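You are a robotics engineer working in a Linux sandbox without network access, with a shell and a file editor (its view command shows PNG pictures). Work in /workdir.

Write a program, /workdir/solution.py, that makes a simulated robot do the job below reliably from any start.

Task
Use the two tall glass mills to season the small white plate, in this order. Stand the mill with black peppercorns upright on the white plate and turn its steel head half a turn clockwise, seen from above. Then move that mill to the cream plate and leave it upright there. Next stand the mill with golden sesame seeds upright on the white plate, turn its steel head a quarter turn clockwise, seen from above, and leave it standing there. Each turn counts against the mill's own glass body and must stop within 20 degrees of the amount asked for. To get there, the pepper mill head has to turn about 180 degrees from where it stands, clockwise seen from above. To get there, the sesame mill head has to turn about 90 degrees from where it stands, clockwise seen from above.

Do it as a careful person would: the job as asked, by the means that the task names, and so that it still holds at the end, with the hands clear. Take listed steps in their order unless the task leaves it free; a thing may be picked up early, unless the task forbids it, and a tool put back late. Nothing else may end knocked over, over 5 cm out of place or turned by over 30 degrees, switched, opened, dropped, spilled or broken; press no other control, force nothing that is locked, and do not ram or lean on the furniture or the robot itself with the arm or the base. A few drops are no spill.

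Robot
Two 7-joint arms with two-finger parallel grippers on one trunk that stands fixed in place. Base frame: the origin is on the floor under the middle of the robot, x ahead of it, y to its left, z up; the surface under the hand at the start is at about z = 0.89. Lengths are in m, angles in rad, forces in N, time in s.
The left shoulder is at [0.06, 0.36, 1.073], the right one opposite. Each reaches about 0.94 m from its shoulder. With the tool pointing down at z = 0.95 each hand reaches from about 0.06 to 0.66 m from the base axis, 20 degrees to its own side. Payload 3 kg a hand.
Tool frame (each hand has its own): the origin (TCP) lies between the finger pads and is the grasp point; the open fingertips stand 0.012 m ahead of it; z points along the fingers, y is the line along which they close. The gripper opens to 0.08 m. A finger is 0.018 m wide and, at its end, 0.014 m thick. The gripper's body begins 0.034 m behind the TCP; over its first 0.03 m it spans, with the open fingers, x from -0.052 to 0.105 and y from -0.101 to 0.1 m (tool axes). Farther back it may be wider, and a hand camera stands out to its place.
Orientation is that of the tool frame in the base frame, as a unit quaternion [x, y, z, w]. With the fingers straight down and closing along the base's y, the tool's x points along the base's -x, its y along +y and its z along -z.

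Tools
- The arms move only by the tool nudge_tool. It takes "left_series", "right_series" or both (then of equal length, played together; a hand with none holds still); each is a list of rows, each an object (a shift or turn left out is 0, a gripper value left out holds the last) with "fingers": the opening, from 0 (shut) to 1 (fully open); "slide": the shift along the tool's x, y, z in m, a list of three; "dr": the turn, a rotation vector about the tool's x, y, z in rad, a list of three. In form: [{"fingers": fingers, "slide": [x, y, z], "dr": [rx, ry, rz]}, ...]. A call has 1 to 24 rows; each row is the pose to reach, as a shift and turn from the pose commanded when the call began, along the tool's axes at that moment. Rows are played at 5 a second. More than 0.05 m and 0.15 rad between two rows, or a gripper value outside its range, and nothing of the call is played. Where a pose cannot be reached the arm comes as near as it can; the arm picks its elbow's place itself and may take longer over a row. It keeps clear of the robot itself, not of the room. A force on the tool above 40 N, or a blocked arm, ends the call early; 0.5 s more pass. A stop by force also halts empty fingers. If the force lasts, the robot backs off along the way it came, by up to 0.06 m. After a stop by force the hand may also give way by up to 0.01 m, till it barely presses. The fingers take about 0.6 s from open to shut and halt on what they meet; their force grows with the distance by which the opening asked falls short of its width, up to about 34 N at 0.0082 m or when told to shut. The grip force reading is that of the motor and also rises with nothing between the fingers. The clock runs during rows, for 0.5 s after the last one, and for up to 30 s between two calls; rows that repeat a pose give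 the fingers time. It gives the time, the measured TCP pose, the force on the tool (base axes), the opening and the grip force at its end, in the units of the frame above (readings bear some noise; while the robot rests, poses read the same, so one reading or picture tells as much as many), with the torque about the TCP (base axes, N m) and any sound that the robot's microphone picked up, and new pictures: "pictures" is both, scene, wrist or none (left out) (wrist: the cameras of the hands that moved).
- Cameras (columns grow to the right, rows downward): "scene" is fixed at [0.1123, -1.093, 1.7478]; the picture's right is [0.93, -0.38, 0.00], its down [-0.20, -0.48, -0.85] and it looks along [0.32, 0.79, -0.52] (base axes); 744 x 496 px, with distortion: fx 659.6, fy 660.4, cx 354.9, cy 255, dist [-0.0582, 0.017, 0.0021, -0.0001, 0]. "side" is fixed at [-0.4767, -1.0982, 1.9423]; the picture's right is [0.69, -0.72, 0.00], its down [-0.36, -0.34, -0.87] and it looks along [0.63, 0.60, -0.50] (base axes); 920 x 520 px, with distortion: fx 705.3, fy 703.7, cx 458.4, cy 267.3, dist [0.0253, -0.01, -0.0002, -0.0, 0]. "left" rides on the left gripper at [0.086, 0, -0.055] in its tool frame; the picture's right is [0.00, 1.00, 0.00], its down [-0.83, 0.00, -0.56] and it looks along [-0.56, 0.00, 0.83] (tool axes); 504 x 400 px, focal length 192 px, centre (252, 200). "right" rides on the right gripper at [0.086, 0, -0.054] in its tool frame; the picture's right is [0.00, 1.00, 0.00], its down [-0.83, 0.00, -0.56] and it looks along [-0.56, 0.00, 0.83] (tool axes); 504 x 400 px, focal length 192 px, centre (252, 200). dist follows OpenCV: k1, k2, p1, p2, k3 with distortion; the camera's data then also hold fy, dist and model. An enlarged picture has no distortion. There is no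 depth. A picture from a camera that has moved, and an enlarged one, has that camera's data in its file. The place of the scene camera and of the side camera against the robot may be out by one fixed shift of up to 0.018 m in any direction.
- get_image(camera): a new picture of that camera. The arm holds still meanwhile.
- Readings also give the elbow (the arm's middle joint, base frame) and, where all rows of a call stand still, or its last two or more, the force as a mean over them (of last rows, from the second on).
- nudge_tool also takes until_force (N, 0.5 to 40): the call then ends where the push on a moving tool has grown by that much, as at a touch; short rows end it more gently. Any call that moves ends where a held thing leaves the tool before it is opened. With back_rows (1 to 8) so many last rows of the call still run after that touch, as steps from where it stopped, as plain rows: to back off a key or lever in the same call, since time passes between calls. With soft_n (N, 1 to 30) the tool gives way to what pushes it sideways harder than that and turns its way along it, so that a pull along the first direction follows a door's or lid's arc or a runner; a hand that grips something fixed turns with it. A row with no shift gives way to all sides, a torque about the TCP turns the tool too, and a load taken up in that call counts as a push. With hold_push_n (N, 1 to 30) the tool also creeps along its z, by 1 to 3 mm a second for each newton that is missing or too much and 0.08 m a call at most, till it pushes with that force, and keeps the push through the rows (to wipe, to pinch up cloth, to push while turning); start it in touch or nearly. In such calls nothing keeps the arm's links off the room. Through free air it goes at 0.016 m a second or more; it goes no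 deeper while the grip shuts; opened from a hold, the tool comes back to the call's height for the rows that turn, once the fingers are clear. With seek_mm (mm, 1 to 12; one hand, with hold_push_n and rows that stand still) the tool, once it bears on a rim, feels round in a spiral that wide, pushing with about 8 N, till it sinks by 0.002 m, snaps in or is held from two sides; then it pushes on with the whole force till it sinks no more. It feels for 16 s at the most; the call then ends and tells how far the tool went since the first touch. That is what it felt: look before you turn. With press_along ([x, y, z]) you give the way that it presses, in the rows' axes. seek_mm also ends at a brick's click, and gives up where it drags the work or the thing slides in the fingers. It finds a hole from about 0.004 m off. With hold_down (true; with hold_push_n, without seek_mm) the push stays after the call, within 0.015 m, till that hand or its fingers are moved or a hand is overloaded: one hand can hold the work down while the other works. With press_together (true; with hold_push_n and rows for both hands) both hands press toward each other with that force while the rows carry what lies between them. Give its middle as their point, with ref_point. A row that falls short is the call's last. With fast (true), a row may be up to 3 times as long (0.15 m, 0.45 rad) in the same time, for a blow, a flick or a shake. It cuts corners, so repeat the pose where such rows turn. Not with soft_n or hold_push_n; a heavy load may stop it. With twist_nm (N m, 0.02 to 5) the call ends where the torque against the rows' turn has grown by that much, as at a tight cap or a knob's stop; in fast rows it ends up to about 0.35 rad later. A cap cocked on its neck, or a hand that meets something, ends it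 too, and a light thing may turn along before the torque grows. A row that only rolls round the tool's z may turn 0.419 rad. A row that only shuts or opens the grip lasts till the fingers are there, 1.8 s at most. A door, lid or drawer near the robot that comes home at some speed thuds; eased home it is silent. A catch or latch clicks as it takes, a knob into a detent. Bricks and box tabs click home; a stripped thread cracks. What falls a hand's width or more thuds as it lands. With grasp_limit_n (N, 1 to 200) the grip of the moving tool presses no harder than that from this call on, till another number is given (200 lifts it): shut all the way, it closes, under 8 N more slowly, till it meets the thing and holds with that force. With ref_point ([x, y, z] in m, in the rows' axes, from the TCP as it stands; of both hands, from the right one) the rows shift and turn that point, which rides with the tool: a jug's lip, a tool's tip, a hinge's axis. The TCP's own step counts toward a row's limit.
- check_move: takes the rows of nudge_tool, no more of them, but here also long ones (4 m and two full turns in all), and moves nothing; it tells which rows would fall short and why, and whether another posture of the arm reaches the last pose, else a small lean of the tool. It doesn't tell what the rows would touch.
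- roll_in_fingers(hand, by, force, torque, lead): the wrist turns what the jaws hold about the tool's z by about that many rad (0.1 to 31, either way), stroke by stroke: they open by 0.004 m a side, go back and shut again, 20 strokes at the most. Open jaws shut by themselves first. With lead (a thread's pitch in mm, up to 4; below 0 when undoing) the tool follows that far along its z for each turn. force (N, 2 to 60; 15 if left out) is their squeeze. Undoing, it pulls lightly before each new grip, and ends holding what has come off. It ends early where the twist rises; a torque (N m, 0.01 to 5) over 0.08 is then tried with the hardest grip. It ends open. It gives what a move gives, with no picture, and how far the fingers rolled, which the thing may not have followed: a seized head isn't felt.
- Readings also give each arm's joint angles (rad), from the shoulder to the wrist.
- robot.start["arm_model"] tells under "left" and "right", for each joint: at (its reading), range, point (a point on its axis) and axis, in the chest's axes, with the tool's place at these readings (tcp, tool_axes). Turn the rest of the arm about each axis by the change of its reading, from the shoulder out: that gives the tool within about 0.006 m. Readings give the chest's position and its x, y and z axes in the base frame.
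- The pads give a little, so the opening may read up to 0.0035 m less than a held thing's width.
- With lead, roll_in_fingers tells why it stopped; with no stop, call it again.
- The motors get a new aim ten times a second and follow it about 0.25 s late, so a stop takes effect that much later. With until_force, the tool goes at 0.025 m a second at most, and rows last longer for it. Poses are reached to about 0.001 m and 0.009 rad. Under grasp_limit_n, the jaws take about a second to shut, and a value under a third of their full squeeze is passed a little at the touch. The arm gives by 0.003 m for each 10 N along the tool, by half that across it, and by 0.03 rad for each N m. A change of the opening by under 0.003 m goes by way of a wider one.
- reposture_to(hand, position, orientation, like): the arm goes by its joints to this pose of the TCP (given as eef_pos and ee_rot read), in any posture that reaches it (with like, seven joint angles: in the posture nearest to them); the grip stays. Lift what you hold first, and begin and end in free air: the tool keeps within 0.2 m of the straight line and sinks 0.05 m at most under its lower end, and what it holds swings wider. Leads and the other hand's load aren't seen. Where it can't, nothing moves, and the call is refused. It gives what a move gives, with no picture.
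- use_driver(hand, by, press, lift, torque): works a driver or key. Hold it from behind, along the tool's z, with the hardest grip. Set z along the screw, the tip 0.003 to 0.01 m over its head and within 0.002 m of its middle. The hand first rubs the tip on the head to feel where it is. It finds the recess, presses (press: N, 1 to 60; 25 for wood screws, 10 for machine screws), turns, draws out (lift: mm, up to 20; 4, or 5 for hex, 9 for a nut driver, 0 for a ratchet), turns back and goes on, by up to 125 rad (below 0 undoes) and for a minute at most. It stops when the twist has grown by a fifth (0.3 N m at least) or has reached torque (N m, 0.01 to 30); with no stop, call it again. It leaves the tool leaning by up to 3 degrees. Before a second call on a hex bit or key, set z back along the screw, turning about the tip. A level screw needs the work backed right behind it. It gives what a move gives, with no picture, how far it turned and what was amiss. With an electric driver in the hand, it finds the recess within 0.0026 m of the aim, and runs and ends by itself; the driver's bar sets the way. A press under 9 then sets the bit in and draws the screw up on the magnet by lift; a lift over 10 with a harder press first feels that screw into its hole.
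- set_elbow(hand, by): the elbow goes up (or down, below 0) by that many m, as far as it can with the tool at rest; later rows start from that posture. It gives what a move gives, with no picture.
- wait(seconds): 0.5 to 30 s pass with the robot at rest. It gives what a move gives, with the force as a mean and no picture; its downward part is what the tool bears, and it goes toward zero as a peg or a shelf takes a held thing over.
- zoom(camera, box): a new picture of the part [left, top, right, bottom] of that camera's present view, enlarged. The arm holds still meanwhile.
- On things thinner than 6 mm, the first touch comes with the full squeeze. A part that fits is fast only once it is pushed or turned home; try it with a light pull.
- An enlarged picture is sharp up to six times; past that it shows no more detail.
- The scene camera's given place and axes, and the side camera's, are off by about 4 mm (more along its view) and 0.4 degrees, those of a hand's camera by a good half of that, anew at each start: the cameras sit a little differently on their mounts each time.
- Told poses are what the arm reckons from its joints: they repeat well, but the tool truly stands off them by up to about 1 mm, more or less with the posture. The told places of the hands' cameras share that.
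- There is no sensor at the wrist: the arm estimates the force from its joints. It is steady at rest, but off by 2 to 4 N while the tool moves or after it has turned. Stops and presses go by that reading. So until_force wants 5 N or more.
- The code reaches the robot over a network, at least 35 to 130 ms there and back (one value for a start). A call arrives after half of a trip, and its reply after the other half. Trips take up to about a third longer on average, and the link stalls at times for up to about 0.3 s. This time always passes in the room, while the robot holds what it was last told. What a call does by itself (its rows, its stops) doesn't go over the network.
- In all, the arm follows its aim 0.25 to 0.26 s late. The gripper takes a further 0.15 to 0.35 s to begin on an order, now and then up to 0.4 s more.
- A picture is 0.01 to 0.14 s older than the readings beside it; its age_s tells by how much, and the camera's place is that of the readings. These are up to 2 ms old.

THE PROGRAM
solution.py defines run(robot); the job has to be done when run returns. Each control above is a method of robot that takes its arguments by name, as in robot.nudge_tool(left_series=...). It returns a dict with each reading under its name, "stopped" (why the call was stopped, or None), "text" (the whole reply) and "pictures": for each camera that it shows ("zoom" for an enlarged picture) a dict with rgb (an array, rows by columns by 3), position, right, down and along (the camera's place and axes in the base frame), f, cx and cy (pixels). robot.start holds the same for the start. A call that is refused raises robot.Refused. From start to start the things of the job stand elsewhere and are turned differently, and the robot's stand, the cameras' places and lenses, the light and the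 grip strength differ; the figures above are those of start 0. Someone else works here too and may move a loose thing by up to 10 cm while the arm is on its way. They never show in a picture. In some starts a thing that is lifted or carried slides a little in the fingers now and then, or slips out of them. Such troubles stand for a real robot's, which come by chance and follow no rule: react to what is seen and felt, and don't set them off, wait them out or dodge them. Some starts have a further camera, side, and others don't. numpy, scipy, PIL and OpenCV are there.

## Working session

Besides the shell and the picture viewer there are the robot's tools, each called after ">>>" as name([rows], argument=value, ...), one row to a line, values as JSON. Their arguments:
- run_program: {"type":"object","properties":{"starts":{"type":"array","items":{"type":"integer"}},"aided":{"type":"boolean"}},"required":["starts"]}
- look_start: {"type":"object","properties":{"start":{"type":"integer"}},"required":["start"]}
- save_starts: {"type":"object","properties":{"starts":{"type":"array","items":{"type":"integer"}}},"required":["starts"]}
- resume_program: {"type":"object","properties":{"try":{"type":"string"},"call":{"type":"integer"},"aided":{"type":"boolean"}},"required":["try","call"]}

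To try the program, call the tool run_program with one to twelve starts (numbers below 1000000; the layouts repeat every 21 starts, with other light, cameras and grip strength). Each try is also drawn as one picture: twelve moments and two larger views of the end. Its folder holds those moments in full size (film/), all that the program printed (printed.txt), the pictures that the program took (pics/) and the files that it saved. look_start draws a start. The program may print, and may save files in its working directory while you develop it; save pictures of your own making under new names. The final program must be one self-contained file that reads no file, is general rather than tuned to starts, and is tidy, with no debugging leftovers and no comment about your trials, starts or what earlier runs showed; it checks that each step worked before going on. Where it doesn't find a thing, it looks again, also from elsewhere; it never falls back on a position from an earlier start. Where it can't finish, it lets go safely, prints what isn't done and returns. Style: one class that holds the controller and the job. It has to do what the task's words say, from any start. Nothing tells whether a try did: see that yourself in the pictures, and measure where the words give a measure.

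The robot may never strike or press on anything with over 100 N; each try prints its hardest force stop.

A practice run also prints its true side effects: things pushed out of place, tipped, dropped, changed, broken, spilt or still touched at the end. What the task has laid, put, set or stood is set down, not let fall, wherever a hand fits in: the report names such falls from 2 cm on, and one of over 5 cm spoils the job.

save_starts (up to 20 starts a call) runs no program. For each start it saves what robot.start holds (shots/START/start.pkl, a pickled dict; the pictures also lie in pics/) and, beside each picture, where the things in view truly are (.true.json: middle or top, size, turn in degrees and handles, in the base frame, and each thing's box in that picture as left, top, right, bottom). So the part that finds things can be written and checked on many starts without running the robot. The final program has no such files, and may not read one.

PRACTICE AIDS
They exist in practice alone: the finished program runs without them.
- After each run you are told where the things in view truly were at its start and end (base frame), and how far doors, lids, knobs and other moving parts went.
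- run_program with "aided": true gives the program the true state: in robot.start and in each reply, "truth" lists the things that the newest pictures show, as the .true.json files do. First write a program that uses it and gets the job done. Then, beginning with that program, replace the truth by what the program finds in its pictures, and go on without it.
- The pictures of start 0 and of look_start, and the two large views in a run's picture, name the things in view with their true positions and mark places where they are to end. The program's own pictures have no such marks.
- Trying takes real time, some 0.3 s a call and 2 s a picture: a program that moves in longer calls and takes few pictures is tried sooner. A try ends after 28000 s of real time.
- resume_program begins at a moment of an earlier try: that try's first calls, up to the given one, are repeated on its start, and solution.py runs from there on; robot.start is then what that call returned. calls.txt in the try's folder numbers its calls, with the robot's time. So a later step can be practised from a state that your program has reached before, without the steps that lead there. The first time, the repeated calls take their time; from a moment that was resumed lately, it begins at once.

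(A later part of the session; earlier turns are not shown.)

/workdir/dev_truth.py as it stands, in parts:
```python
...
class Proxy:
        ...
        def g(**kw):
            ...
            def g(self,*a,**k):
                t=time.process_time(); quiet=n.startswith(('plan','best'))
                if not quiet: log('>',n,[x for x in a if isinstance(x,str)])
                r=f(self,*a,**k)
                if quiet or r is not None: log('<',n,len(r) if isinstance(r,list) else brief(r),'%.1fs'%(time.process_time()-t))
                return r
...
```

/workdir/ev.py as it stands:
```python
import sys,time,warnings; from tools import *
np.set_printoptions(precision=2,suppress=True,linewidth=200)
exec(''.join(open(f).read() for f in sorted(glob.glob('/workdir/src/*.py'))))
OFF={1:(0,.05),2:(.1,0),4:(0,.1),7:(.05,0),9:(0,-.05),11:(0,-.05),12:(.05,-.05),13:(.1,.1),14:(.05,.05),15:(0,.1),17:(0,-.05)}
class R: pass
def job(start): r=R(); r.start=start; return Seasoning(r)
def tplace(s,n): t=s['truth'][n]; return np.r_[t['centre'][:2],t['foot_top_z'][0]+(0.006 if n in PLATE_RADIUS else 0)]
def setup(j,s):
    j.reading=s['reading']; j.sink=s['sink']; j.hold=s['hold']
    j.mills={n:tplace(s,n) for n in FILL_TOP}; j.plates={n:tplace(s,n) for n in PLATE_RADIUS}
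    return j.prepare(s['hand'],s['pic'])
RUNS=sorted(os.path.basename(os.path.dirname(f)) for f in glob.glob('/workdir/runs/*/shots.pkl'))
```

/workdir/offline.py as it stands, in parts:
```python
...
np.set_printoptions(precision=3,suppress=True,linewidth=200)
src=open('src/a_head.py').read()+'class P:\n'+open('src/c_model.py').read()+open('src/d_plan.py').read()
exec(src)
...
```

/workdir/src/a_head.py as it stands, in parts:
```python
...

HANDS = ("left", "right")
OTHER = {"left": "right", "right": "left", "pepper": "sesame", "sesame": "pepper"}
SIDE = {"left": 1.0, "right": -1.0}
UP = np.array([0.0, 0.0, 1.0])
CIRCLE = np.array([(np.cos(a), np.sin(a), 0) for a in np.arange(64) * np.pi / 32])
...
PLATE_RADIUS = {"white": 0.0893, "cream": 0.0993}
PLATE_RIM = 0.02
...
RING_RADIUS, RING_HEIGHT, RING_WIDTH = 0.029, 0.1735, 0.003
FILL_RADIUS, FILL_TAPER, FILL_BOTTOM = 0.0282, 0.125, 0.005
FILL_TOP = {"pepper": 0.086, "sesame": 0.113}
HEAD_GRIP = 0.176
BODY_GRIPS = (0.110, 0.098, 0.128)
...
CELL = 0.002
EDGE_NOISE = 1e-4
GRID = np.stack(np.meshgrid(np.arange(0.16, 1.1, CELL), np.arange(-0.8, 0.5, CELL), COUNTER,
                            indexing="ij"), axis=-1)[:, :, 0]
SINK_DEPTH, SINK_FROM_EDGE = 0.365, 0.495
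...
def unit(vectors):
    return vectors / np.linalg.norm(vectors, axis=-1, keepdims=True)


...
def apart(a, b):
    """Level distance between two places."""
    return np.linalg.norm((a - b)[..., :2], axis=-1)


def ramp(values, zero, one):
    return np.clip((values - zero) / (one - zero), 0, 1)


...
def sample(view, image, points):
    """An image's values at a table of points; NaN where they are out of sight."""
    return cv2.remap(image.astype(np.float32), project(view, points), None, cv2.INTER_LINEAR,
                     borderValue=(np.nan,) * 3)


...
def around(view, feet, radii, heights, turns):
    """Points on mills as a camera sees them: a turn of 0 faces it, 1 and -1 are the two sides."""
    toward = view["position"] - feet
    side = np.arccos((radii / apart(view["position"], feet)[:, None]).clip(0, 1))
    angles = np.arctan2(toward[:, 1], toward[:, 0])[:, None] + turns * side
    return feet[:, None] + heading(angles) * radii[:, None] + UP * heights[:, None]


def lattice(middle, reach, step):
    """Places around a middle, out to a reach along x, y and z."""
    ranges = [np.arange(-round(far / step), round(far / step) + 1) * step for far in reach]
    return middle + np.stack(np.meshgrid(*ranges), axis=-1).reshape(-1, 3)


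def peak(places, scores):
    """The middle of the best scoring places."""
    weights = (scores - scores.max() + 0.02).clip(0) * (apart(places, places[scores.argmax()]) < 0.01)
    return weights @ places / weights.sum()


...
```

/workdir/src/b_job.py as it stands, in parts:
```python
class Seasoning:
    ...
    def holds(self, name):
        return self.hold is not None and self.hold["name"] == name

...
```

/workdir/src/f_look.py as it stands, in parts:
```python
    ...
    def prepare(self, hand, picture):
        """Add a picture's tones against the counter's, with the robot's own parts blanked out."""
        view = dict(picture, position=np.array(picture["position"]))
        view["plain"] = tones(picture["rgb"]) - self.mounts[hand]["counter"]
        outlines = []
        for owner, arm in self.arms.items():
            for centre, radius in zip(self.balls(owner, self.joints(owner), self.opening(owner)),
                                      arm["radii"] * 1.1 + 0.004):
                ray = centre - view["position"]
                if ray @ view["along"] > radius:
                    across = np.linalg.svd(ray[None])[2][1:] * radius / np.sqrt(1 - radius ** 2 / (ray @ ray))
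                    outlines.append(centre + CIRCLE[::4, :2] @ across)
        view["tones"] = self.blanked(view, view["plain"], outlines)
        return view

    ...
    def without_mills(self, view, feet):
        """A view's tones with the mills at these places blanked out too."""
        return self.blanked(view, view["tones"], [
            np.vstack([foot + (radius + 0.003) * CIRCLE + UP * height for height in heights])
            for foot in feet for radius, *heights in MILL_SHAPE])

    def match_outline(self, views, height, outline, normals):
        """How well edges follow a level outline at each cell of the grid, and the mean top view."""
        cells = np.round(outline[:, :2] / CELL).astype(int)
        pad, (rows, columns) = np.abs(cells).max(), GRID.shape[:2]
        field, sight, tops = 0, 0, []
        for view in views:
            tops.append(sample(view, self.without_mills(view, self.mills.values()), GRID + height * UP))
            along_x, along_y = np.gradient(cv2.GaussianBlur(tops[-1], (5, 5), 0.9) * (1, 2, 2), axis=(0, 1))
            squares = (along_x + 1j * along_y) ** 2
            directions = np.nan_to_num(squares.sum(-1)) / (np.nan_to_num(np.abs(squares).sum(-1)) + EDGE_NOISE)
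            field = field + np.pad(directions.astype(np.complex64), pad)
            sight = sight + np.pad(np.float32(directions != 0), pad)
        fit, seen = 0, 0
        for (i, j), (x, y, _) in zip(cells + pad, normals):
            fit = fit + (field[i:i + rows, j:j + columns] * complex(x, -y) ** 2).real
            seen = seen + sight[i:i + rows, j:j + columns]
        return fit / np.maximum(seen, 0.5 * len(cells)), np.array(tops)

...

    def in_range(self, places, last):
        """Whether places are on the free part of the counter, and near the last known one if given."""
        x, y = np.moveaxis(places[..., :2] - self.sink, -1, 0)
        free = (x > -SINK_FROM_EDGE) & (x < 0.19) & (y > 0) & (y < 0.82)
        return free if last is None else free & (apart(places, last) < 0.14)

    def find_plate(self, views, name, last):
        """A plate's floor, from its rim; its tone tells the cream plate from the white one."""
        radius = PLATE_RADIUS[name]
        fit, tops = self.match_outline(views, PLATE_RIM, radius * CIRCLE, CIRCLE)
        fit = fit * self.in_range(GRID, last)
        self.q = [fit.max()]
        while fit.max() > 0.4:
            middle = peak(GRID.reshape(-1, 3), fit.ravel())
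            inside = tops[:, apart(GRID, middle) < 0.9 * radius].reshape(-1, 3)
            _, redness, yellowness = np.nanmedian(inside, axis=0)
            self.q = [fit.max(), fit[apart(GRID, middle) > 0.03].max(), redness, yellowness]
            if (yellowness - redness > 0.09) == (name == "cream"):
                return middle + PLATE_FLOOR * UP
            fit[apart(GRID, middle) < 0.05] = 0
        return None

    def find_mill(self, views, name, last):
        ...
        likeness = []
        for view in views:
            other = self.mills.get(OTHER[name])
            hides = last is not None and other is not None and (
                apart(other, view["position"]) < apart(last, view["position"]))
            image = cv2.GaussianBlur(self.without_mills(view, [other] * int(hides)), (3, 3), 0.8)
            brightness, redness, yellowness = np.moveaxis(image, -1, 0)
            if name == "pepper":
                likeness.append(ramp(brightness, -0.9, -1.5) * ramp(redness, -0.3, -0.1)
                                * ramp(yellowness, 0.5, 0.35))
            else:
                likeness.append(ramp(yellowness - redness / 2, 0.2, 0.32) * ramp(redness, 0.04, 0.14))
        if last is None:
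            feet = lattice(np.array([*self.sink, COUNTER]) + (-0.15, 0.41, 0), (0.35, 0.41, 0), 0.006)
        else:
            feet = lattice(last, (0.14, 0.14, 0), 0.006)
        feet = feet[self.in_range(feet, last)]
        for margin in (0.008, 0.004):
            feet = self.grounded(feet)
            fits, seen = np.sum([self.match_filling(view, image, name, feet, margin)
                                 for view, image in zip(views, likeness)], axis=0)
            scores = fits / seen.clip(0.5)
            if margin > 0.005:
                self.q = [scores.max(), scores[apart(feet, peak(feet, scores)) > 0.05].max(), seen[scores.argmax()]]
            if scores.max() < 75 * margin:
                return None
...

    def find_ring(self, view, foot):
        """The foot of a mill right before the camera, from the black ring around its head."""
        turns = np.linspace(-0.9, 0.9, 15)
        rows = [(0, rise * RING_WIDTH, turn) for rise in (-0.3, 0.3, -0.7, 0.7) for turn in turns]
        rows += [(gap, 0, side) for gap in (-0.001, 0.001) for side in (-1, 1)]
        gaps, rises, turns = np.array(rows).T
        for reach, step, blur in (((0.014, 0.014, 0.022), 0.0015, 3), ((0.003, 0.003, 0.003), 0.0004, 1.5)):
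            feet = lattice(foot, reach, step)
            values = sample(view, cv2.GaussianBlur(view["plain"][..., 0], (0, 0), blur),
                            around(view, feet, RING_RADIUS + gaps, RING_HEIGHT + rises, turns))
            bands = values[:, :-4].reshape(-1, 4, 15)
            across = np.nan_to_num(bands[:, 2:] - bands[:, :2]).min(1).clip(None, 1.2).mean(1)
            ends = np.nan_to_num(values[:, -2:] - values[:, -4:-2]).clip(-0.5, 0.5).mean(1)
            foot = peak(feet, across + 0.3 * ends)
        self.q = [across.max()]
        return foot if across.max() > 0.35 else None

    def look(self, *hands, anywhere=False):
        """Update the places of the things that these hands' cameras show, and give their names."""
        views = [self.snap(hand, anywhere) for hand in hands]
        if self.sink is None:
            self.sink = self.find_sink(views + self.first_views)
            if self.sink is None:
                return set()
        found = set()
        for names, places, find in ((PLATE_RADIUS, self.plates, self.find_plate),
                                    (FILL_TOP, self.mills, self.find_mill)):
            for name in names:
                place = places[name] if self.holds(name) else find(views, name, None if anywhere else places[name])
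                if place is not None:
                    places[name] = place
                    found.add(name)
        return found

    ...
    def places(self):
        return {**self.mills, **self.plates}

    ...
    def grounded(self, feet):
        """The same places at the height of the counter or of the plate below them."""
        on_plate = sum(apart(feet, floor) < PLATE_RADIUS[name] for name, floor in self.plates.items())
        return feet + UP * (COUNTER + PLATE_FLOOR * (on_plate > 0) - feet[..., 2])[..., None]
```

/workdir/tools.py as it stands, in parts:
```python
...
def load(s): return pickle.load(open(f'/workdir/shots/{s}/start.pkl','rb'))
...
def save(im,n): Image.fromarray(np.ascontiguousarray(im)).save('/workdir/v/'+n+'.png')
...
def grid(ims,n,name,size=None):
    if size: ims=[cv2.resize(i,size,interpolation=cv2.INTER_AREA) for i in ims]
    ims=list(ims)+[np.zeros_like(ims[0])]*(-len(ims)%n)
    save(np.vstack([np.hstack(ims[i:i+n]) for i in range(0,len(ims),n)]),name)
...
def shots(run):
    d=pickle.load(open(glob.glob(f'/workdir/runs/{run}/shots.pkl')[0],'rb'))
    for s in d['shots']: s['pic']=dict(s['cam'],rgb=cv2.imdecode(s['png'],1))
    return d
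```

View /workdir/v/g.png

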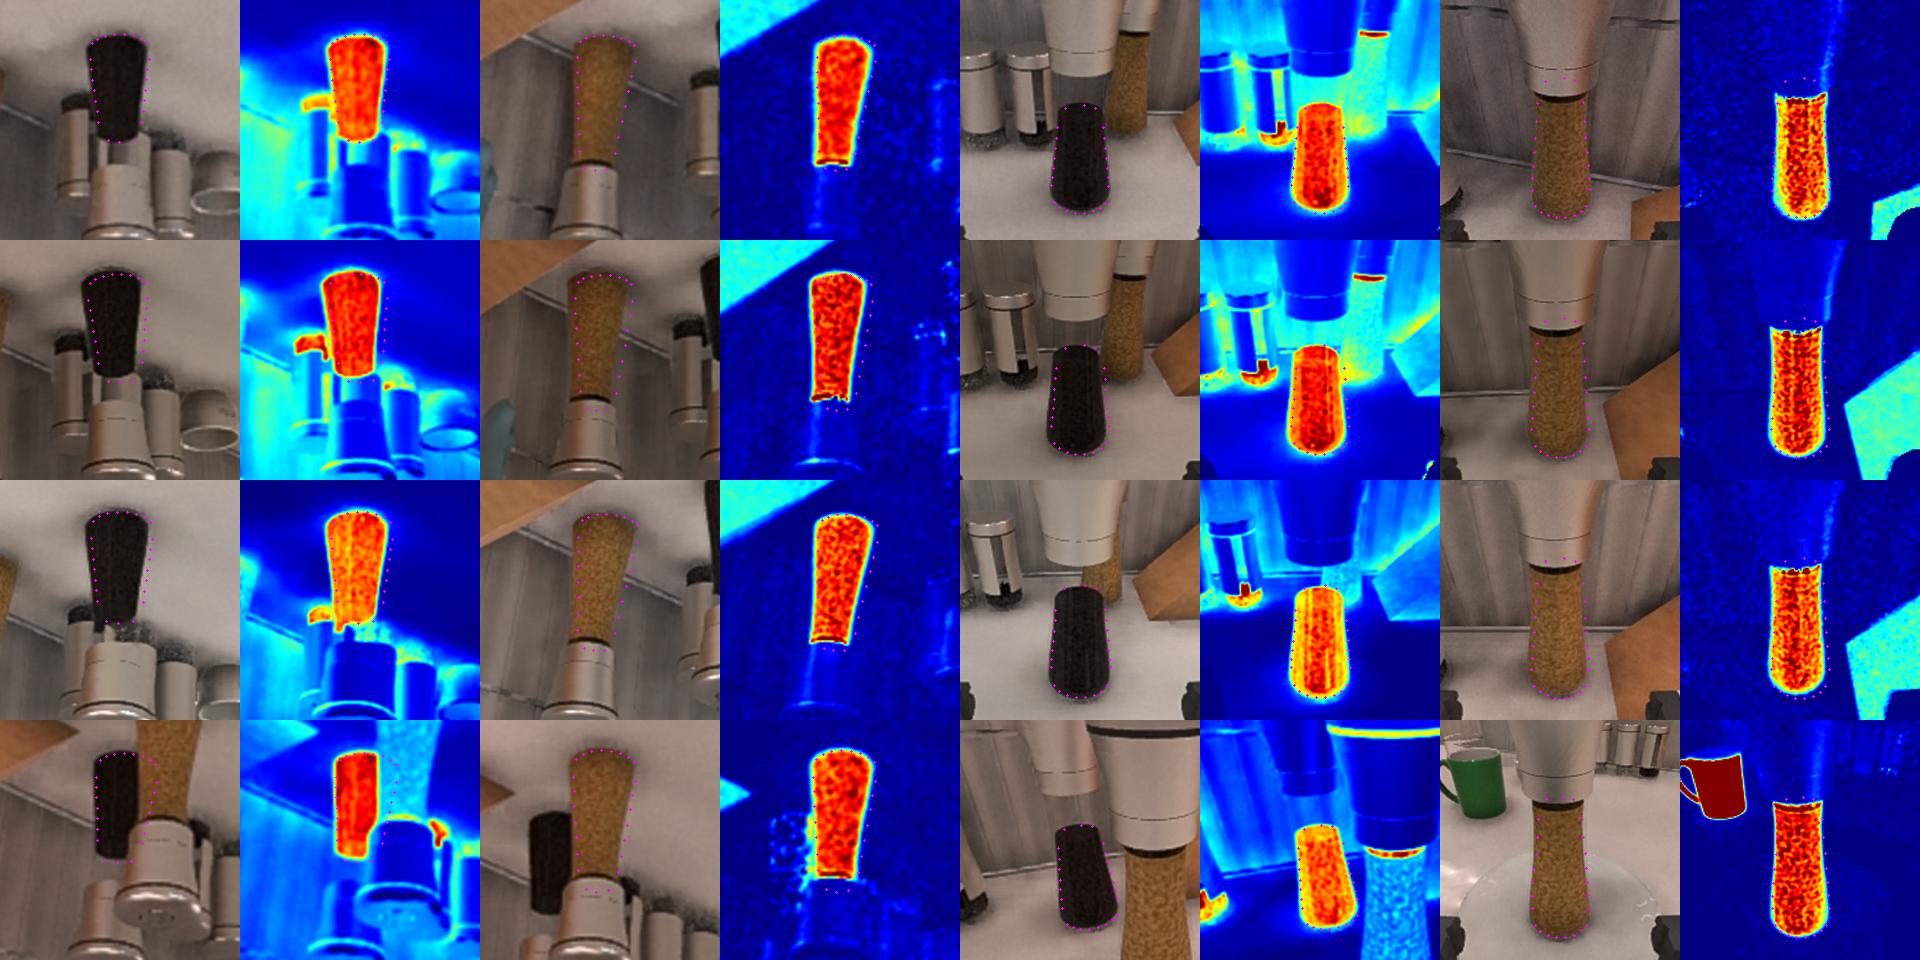

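```bash
cd /workdir && export OMP_NUM_THREADS=1; python - <<'E'
from ev import *
ims=[]
for r in RUNS[1:7]:
    d=shots(r); j=job(d['start']); S=d['shots']; Z=[s for s in S if s['tag']=='zoom']
    H=[s for s in Z if s['hold'] and apart(tplace(s,'pepper'),tplace(s,'white'))<.02][0]
    H2=[s for s in Z if s['hold'] and apart(tplace(s,'pepper'),tplace(s,'cream'))<.02][0]
    for s,n in((S[3],'white'),(H,'white'),(H2,'cream')):
        v=setup(j,s); c=j.plates[n]; i,k=((c-GRID[0,0])[:2]/CELL).round().astype(int)
        G=GRID[i-75:i+75,k-75:k+75]+PLATE_RIM*UP
        top=sample(v,j.without_mills(v,j.mills.values()),G)
        ax,ay=np.gradient(cv2.GaussianBlur(top,(5,5),.9)*(1,2,2),axis=(0,1)); sq=(ax+1j*ay)**2
        D=np.nan_to_num(sq.sum(-1))/(np.nan_to_num(abs(sq).sum(-1))+EDGE_NOISE); rr=(G-c)[...,0]+1j*(G-c)[...,1]
        a=(D*np.conj(rr/(abs(rr)+1e-9))**2).real; im=cv2.applyColorMap(((a+1)*127).astype(np.uint8),cv2.COLORMAP_JET)[...,::-1].copy(); im[D==0]=0
        for q in CIRCLE[::4]*PLATE_RADIUS[n]/CELL+75: im[int(round(q[0])),int(round(q[1]))]=255
        ims+=[np.nan_to_num(sample(v,v['rgb'],G)).astype(np.uint8),im]
save(cv2.resize(np.vstack([np.hstack(ims[i:i+6]) for i in range(0,30,6)]),None,fx=1.7,fy=1.7,interpolation=cv2.INTER_NEAREST),'g')
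E
```

```text
(no output)
```

View /workdir/v/g.png

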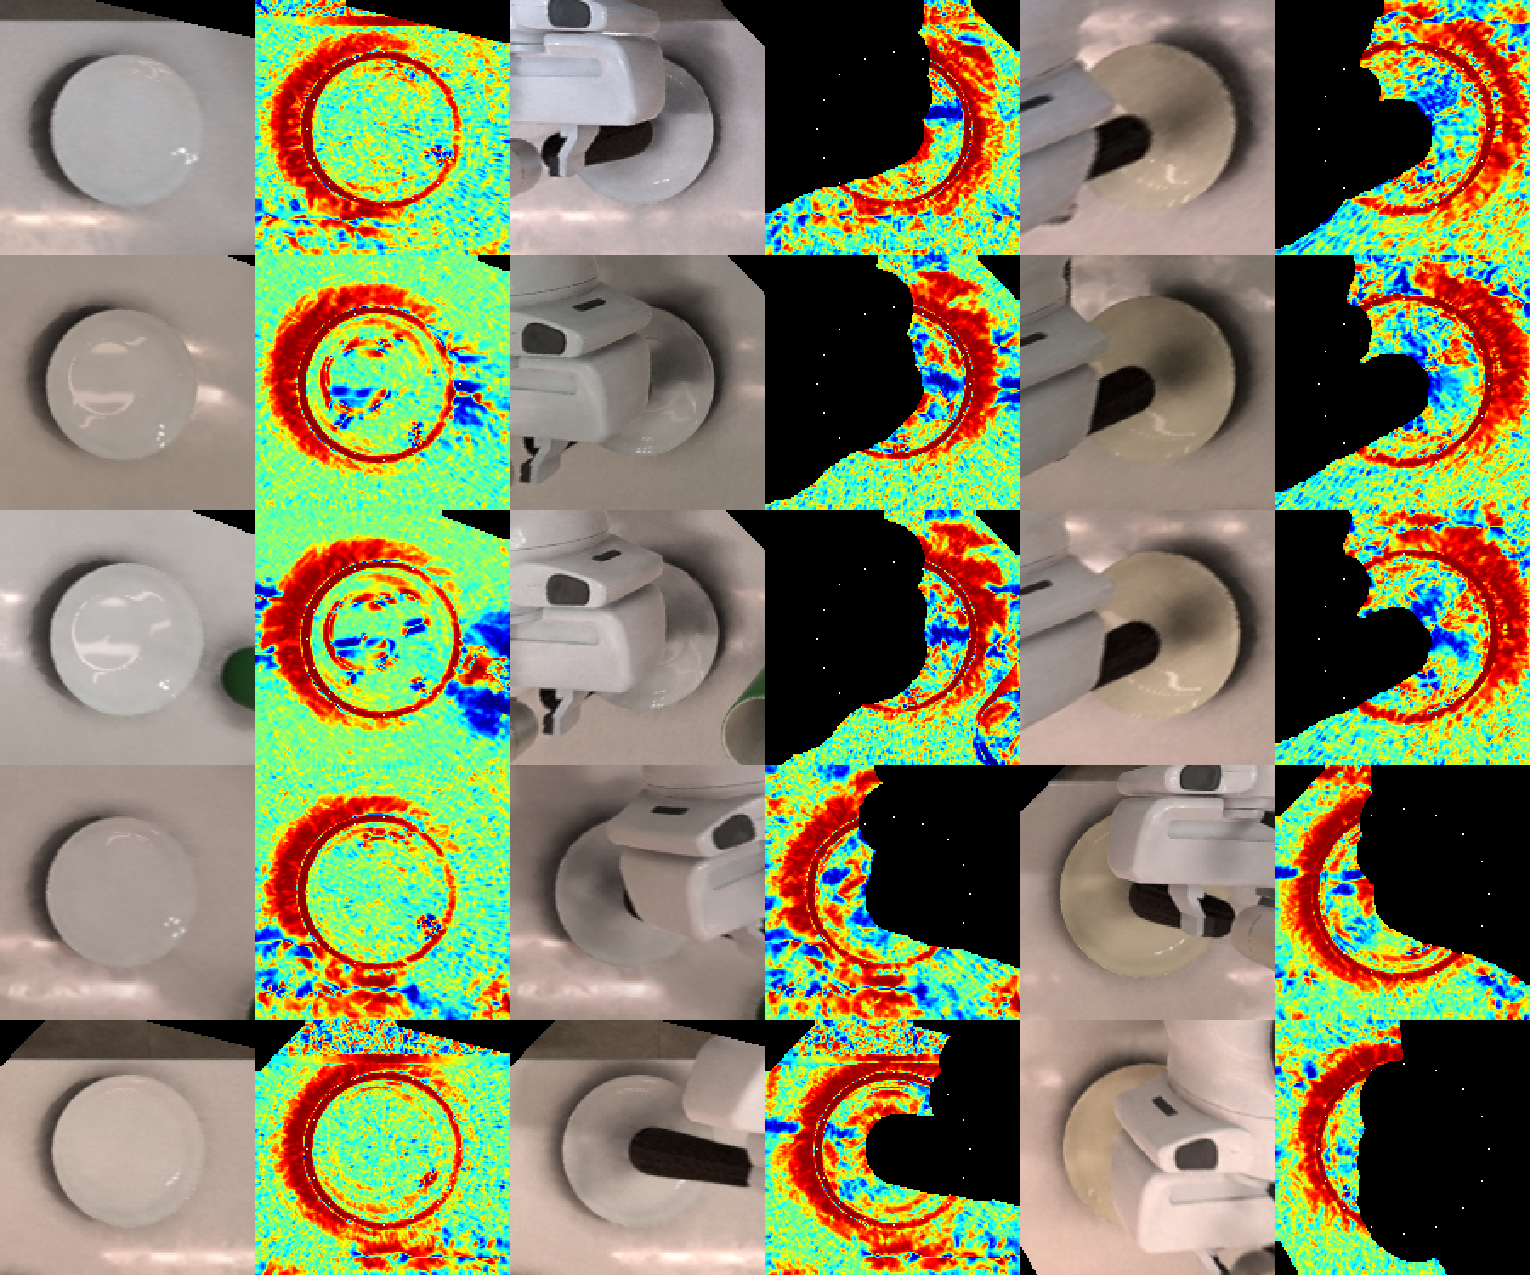

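```bash
cd /workdir && export OMP_NUM_THREADS=1; python - <<'E'
s=open('src/f_look.py').read()
a=s.index('    def match_outline'); b=s.index('    def in_range')
s=s[:a]+'''    def match_outline(self, views, height, outline, normals, least_seen):
        """How well edges follow a level outline at each cell of the grid, and the top views.

        The normals point to the paler side. Less of the outline in sight than
        the least share counts against the match.
        """
        cells = np.round(outline[:, :2] / CELL).astype(int)
        pad, (rows, columns) = np.abs(cells).max(), GRID.shape[:2]
        signed, unsigned, sight, tops = 0, 0, 0, []
        for view in views:
            tops.append(sample(view, self.without_mills(view, self.mills.values()), GRID + height * UP))
            along_x, along_y = np.gradient(cv2.GaussianBlur(tops[-1] @ PALENESS, (3, 3), 0.9))
            slope = np.pad(np.nan_to_num(along_x + 1j * along_y), pad).astype(np.complex64)
            direction = slope / np.hypot(np.abs(slope), EDGE_NOISE)
            signed, unsigned = signed + direction * np.abs(direction), unsigned + direction ** 2
            sight = sight + np.float32(slope != 0)
        fit, seen = 0, 0
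        for (i, j), (x, y, _) in zip(cells + pad, normals):
            window, back = np.s_[i:i + rows, j:j + columns], complex(x, -y)
            fit = fit + (signed[window] * back + unsigned[window] * back ** 2).real / 2
            seen = seen + sight[window]
        return fit / np.maximum(seen, least_seen * len(cells)), np.array(tops)

    def find_sink(self, views):
        """The sink's far left corner, from three of its sides and the counter's front edge."""
        sides = [(-far, 0, 0, 0, 1, 0) for far in np.linspace(0.04, SINK_DEPTH - 0.04, 40)]
        sides += [(x, -far, 0, paler, 0, 0) for far in np.linspace(0.04, 0.28, 20)
                  for x, paler in ((0, 1), (-SINK_DEPTH, -1), (-SINK_FROM_EDGE, 1))]
        fit, _ = self.match_outline(views, 0, *np.hsplit(np.array(sides), 2), 2)
        self.q = [fit.max(), fit[apart(GRID, peak(GRID.reshape(-1, 3), fit.ravel())) > 0.03].max()]
        return peak(GRID.reshape(-1, 3), fit.ravel())[:2] if fit.max() > 0.6 else None

'''+s[b:]
s=s.replace("radius * CIRCLE, CIRCLE)","radius * CIRCLE, -CIRCLE, 0.4)").replace("yellowness - redness > 0.09","yellowness > 0.045").replace("while fit.max() > 0.4:","while fit.max() > 0.45:")
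s=s.replace('arm["radii"] * 1.1 + 0.004','arm["radii"] + 0.004')
s=s.replace("ramp(yellowness - redness / 2, 0.2, 0.32) * ramp(redness, 0.04, 0.14)","ramp(yellowness - 0.7 * redness, 0.09, 0.23) * ramp(redness, -0.2, 0)")
s=s.replace("ramp(brightness, -0.9, -1.5)","ramp(brightness, -0.8, -1.5)")
a=s.index('        for margin in (0.008'); b=s.index('    def find_ring')
s=s[:a]+'''        for margin, needed in ((0.008, 0.6), (0.005, 0.3)):
            feet = self.grounded(feet)
            fits, seen = np.sum([self.match_filling(view, image, feet, margin)
                                 for view, image in zip(views, likeness)], axis=0)
            scores = (fits / seen.clip(0.5)).mean(1)
            if margin > 0.006:
                self.q = [scores.max(), scores[apart(feet, peak(feet, scores)) > 0.04].max(), *seen[scores.argmax()]]
            if scores.max() < needed:
                return None
            foot = peak(feet, scores)
            feet = lattice(foot, (0.014, 0.014, 0), 0.001)
        self.q.append(scores.max())
        return self.grounded(foot)

    @staticmethod
    def match_filling(view, likeness, feet, margin):
        """For mills at these places: the contrast across the filling's sides and bottom, and the shares seen."""
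        outline = [(height, side, 0) for height in np.linspace(0.02, 0.08, 5) for side in (-1, 1)]
        outline += [(FILL_BOTTOM, turn, -1) for turn in np.linspace(-0.65, 0.65, 10)]
        heights, turns, ends = np.repeat(outline, 2, axis=0).T
        gaps = np.tile([margin - 0.003, margin], len(outline))
        inner, outer = (sample(view, likeness, around(
            view, feet, FILL_RADIUS - FILL_TAPER * heights + gap, heights + ends * gap / 2, turns))
            for gap in (-gaps, gaps))
        contrast = (inner - outer).reshape(len(feet), 2, -1)
        return np.nan_to_num(contrast).mean(2), np.isfinite(contrast).mean(2)

'''+s[b:]
s=s.replace("(FILL_TOP, self.mills","(MILLS, self.mills")
open('src/f_look.py','w').write(s)
s=open('src/a_head.py').read()
s=s.replace("EDGE_NOISE = 1e-4","PALENESS = np.float32([1, -2.5, 1])\nEDGE_NOISE = 0.015").replace('FILL_TOP = {"pepper": 0.086, "sesame": 0.113}\n','').replace('HANDS = ("left", "right")\n','HANDS = ("left", "right")\nMILLS = ("pepper", "sesame")\n').replace("0.0282, 0.125, 0.005","0.0275, 0.125, 0.005")
open('src/a_head.py','w').write(s)
E
sed -i 's/FILL_TOP/MILLS/' ev.py
cat > ev1.py <<'E'
from ev import *
for r in RUNS:
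    d=shots(r); j=job(d['start']); S=d['shots']; V=[setup(j,s) for s in S if s['tag']=='far'][:2]; T=j.places(); j.mills={}; t=time.time()
    k=j.find_sink(V+j.first_views); o='%s sink %s %s'%(r[-2:],None if k is None else ((k-j.sink)*1e3).round(),np.array(j.q))
    for n in T:
        f=(j.find_plate if n in PLATE_RADIUS else j.find_mill)(V,n,None); o+=' | %s %s %s'%(n[0],None if f is None else ((f-T[n])[:2]*1e3).round(),np.array(j.q[:2]))
    print(o,'%.1f'%(time.time()-t))
E
cat > ev2.py <<'E'
from ev import *
from multiprocessing import Pool
def one(r):
    d=shots(r); j=job(d['start']); out=[]; g=np.random.default_rng(1)
    for i,s in enumerate(d['shots']):
        if s['tag'] not in('zoom','close'): continue
        v=setup(j,s); T=j.places()
        for n in T:
            if j.holds(n): continue
            f=(j.find_plate if n in PLATE_RADIUS else j.find_mill)([v],n,T[n]+np.r_[g.normal(0,.003,2),0])
            a=unit((T[n]-v['position'])[:2]); e=None if f is None else (f-T[n])[:2]@np.array([a,[-a[1],a[0]]]).T*1e3
            out.append(dict(r=r,i=i,tag=s['tag'],n=n,e=e,q=list(j.q),d=apart(T[n],v['position']),hand=s['hand'],over=bool(s['hold']) and apart(T[s['hold']['name']],T[n])<.03))
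    return out
if __name__=='__main__':
    O=sum(Pool(2).map(one,RUNS),[]); pickle.dump(O,open('/tmp/O.pkl','wb'))
    for tag in('zoom','close'):
        for n in('white','cream','pepper','sesame'):
          for over in(False,True):
            A=[o for o in O if o['tag']==tag and o['n']==n and (o['over'] or (tag=='close' and n in MILLS and o['d']<.17))==over]; F=[o for o in A if o['e'] is not None]
            if not F: continue
            E=np.array([o['e'] for o in F]); print(tag,n,'near' if over else '',len(F),'/',len(A),'mean',E.mean(0),'sd',E.std(0),'max',abs(E).max(0),'q',np.percentile([o['q'][0] for o in F],[0,10,50]),'2nd %.2f'%max(o['q'][1] for o in F))
    for o in O:
        if o['e'] is not None and np.linalg.norm(o['e'])>12: print(o['r'],o['i'],o['tag'],o['n'],o['e'],np.array(o['q']),'%.2f'%o['d'])
E
python ev1.py; time python ev2.py | head -60
```

```text
t7 sink None [0.55 0.42] | p [ 2. -2.] [0.83 0.27] | s [ 3. -3.] [0.73 0.28] | w [4. 2.] [0.58 0.37] | c [8. 3.] [0.56 0.28] 1.1
43 sink [-1.  0.] [0.74 0.46] | p [ 3. -3.] [0.9  0.32] | s [13.  6.] [0.7  0.39] | w [ 1. -1.] [0.8  0.34] | c [-0. -1.] [0.74 0.3 ] 1.1
46 sink [-1. -3.] [0.79 0.48] | p [ 2. -6.] [0.9  0.37] | s None [0.58 0.35] | w [-1. -3.] [0.58 0.37] | c [-2. -5.] [0.65 0.26] 1.1
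47 sink [-2.  4.] [0.63 0.43] | p [ 2. -2.] [0.89 0.3 ] | s [ 2. -2.] [0.86 0.26] | w [-1.  1.] [0.63 0.32] | c [ 0. -1.] [0.54 0.27] 1.0
50 sink [  3. -12.] [0.73 0.4 ] | p [13. -9.] [0.71 0.22] | s [ 4. -2.] [0.81 0.28] | w [ 0. -4.] [0.63 0.39] | c [ 0. -5.] [0.71 0.28] 1.1
52 sink [-2. -8.] [0.78 0.42] | p [-0. -3.] [0.79 0.29] | s [-1. -2.] [0.87 0.29] | w [-1. -2.] [0.76 0.38] | c [-2. -0.] [0.7  0.34] 1.0
57 sink [3. 0.] [0.8  0.49] | p [1. 3.] [0.85 0.3 ] | s [5. 8.] [0.72 0.33] | w [-1.  4.] [0.69 0.43] | c [1. 2.] [0.79 0.24] 1.1
60 sink [ 2. -3.] [0.73 0.43] | p [ 0. -3.] [0.81 0.26] | s [ 1. -2.] [0.88 0.26] | w [-1. -3.] [0.59 0.35] | c [-1. -3.] [0.7  0.29] 1.0
61 sink [3. 0.] [0.75 0.41] | p [ 3. -1.] [0.95 0.28] | s [ 4. -0.] [0.89 0.32] | w [ 1. -3.] [0.6  0.37] | c [ 1. -3.] [0.65 0.27] 1.0
zoom white  173 / 180 mean [-1.37 -0.87] sd [4.04 1.94] max [11.03  5.42] q [0.48 0.7  0.86] 2nd 0.44
zoom white near 106 / 110 mean [-1.32 -0.91] sd [4.11 2.55] max [11.36  6.14] q [0.59 0.72 0.88] 2nd 0.50
zoom cream  234 / 272 mean [-1.46 -0.99] sd [5.19 2.31] max [14.78  8.02] q [0.46 0.58 0.89] 2nd 0.44
zoom cream near 18 / 18 mean [-2.86 -1.75] sd [4.61 2.35] max [9.17 7.66] q [0.65 0.69 0.82] 2nd 0.41
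zoom pepper  118 / 141 mean [-1.45 -1.15] sd [12.74  2.22] max [93.47  5.89] q [0.64 0.97 1.  ] 2nd 0.75
zoom sesame  164 / 183 mean [ 0.42 -1.92] sd [5.9  2.02] max [16.2   6.18] q [0.61 0.97 1.  ] 2nd 0.66
close white  25 / 92 mean [1.2  2.02] sd [6.21 8.18] max [30.77 41.8 ] q [0.47 0.59 0.75] 2nd 0.50
close cream  21 / 92 mean [-1.63  0.76] sd [3.48 2.04] max [7.56 4.52] q [0.45 0.46 0.62] 2nd 0.47
close pepper  22 / 53 mean [-1.32  1.12] sd [3.31 1.8 ] max [9.05 4.3 ] q [0.6  0.82 0.95] 2nd 0.52
close pepper near 35 / 39 mean [-0.19  0.17] sd [1.66 1.62] max [3.26 3.96] q [0.73 0.89 0.99] 2nd 0.53
close sesame  48 / 60 mean [3.   0.47] sd [5.63 2.08] max [34.14  5.14] q [0.62 0.73 1.  ] 2nd 0.59
close sesame near 28 / 32 mean [1.37 0.6 ] sd [1.26 1.66] max [4.63 3.5 ] q [0.89 0.94 1.  ] 2nd 0.53
009_start7 3 zoom pepper [11.6 -4.3] [1.   0.47 1.   1.   0.99] 0.61
009_start7 3 zoom sesame [16.2 -4. ] [1.   0.58 1.   1.   0.97] 0.69
009_start7 9 zoom sesame [15.88 -4.05] [0.98 0.66 0.8  0.55 0.93] 0.69
009_start7 11 zoom sesame [15.76 -3.87] [1.   0.57 0.6  0.9  0.98] 0.69
009_start7 13 zoom sesame [15.52 -3.99] [1.   0.59 1.   1.   0.97] 0.69
009_start7 15 zoom sesame [15.4  -3.93] [1.   0.59 1.   1.   0.97] 0.69
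009_start7 16 zoom sesame [16.01 -3.87] [1.   0.59 1.   1.   0.97] 0.69
009_start7 17 zoom sesame [15.97 -3.94] [1.   0.59 1.   1.   0.98] 0.69
009_start7 20 zoom sesame [14.99 -3.92] [1.   0.59 1.   1.   0.97] 0.69
009_start7 23 zoom sesame [15.24 -4.08] [1.   0.58 1.   1.   0.97] 0.69
009_start7 25 zoom sesame [15.25 -4.11] [1.   0.58 1.   1.   0.98] 0.69
009_start7 28 zoom sesame [14.88 -3.85] [1.   0.59 1.   1.   0.98] 0.69
009_start7 30 zoom sesame [14.91 -4.1 ] [1.   0.59 1.   1.   0.98] 0.69
009_start7 32 zoom sesame [15.72 -3.82] [1.   0.59 1.   1.   0.97] 0.69
009_start7 34 zoom sesame [15.15 -4.05] [1.   0.59 1.   1.   0.98] 0.69
009_start7 36 zoom sesame [15.25 -4.28] [1.   0.6  0.5  0.5  0.98] 0.69
010_start46 46 zoom pepper [-92.2   -4.49] [0.67 0.61 0.7  1.   0.48] 0.79
010_start46 48 zoom pepper [-93.47  -5.89] [0.69 0.68 0.75 1.   0.51] 0.79
010_start47 16 zoom cream [-13.9    3.42] [0.55 0.3  0.02 0.1 ] 0.76
010_start47 17 zoom cream [-13.9    3.41] [0.64 0.32 0.02 0.1 ] 0.76
010_start47 20 zoom cream [-13.91   3.4 ] [0.58 0.31 0.02 0.1 ] 0.76
010_start47 23 zoom cream [-14.78   1.6 ] [0.54 0.34 0.02 0.1 ] 0.76
010_start47 25 zoom cream [-11.24   4.33] [0.46 0.36 0.03 0.1 ] 0.76
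010_start47 61 zoom cream [-13.99   3.23] [0.56 0.38 0.02 0.1 ] 0.76
010_start60 38 close white [30.77 41.8 ] [ 0.5   0.49 -0.01 -0.  ] 0.11
010_start61 4 close sesame [19.96  5.14] [0.62 0.5  1.   0.2  0.57] 0.25
010_start61 7 close sesame [34.14  4.79] [0.64 0.5  0.65 0.65 0.56] 0.18
real	1m5.003s
user	1m50.697s
sys	0m8.613s
```

```bash
cd /workdir && export OMP_NUM_THREADS=1; python - <<'E'
from ev import *
O=pickle.load(open('/tmp/O.pkl','rb'))
for o in O:
    if o['e'] is None and o['tag']=='close' and o['n'] in MILLS and o['d']<.3 and o['q'][0]>.2: print(o['r'][-2:],o['i'],o['n'],np.array(o['q']),'%.2f'%o['d'])
ims=[]
for r in('009_start7','010_start50','010_start52'):
    d=shots(r); j=job(d['start']); S=d['shots']; V=[setup(j,s) for s in S if s['tag']=='far'][:2]
    for v in V+j.first_views:
        G=np.r_[j.sink,.89]+np.stack(np.meshgrid(np.arange(-.52,.04,.0015),np.arange(-.3,.06,.0015),0,indexing='ij'),-1)[:,:,0]
        im=np.nan_to_num(sample(v,v['rgb'],G)).astype(np.uint8)
        for x in(0,-.365,-.495): im[int(round((x+.52)/.0015)),::6]=(0,255,0)
        im[::6,200]=(0,255,0); ims.append(im.transpose(1,0,2))
grid(ims,4,'g')
E
```

```text
46 41 pepper [0.43 0.1  0.1  0.7 ] 0.29
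47 35 pepper [0.3 0.2 0.3 0. ] 0.15
47 36 pepper [0.3  0.23 0.3  0.  ] 0.15
50 17 sesame [0.58 0.5  1.   0.1 ] 0.17
52 7 sesame [0.44 0.33 0.7  0.  ] 0.12
52 49 pepper [0.3  0.24 0.3  0.  ] 0.14
52 50 pepper [0.3  0.21 0.3  0.  ] 0.14
57 6 sesame [0.56 0.38 0.35 0.3 ] 0.27
57 7 sesame [0.22 0.13 1.   0.95] 0.22
60 7 sesame [0.46 0.29 0.2  0.5 ] 0.13
```

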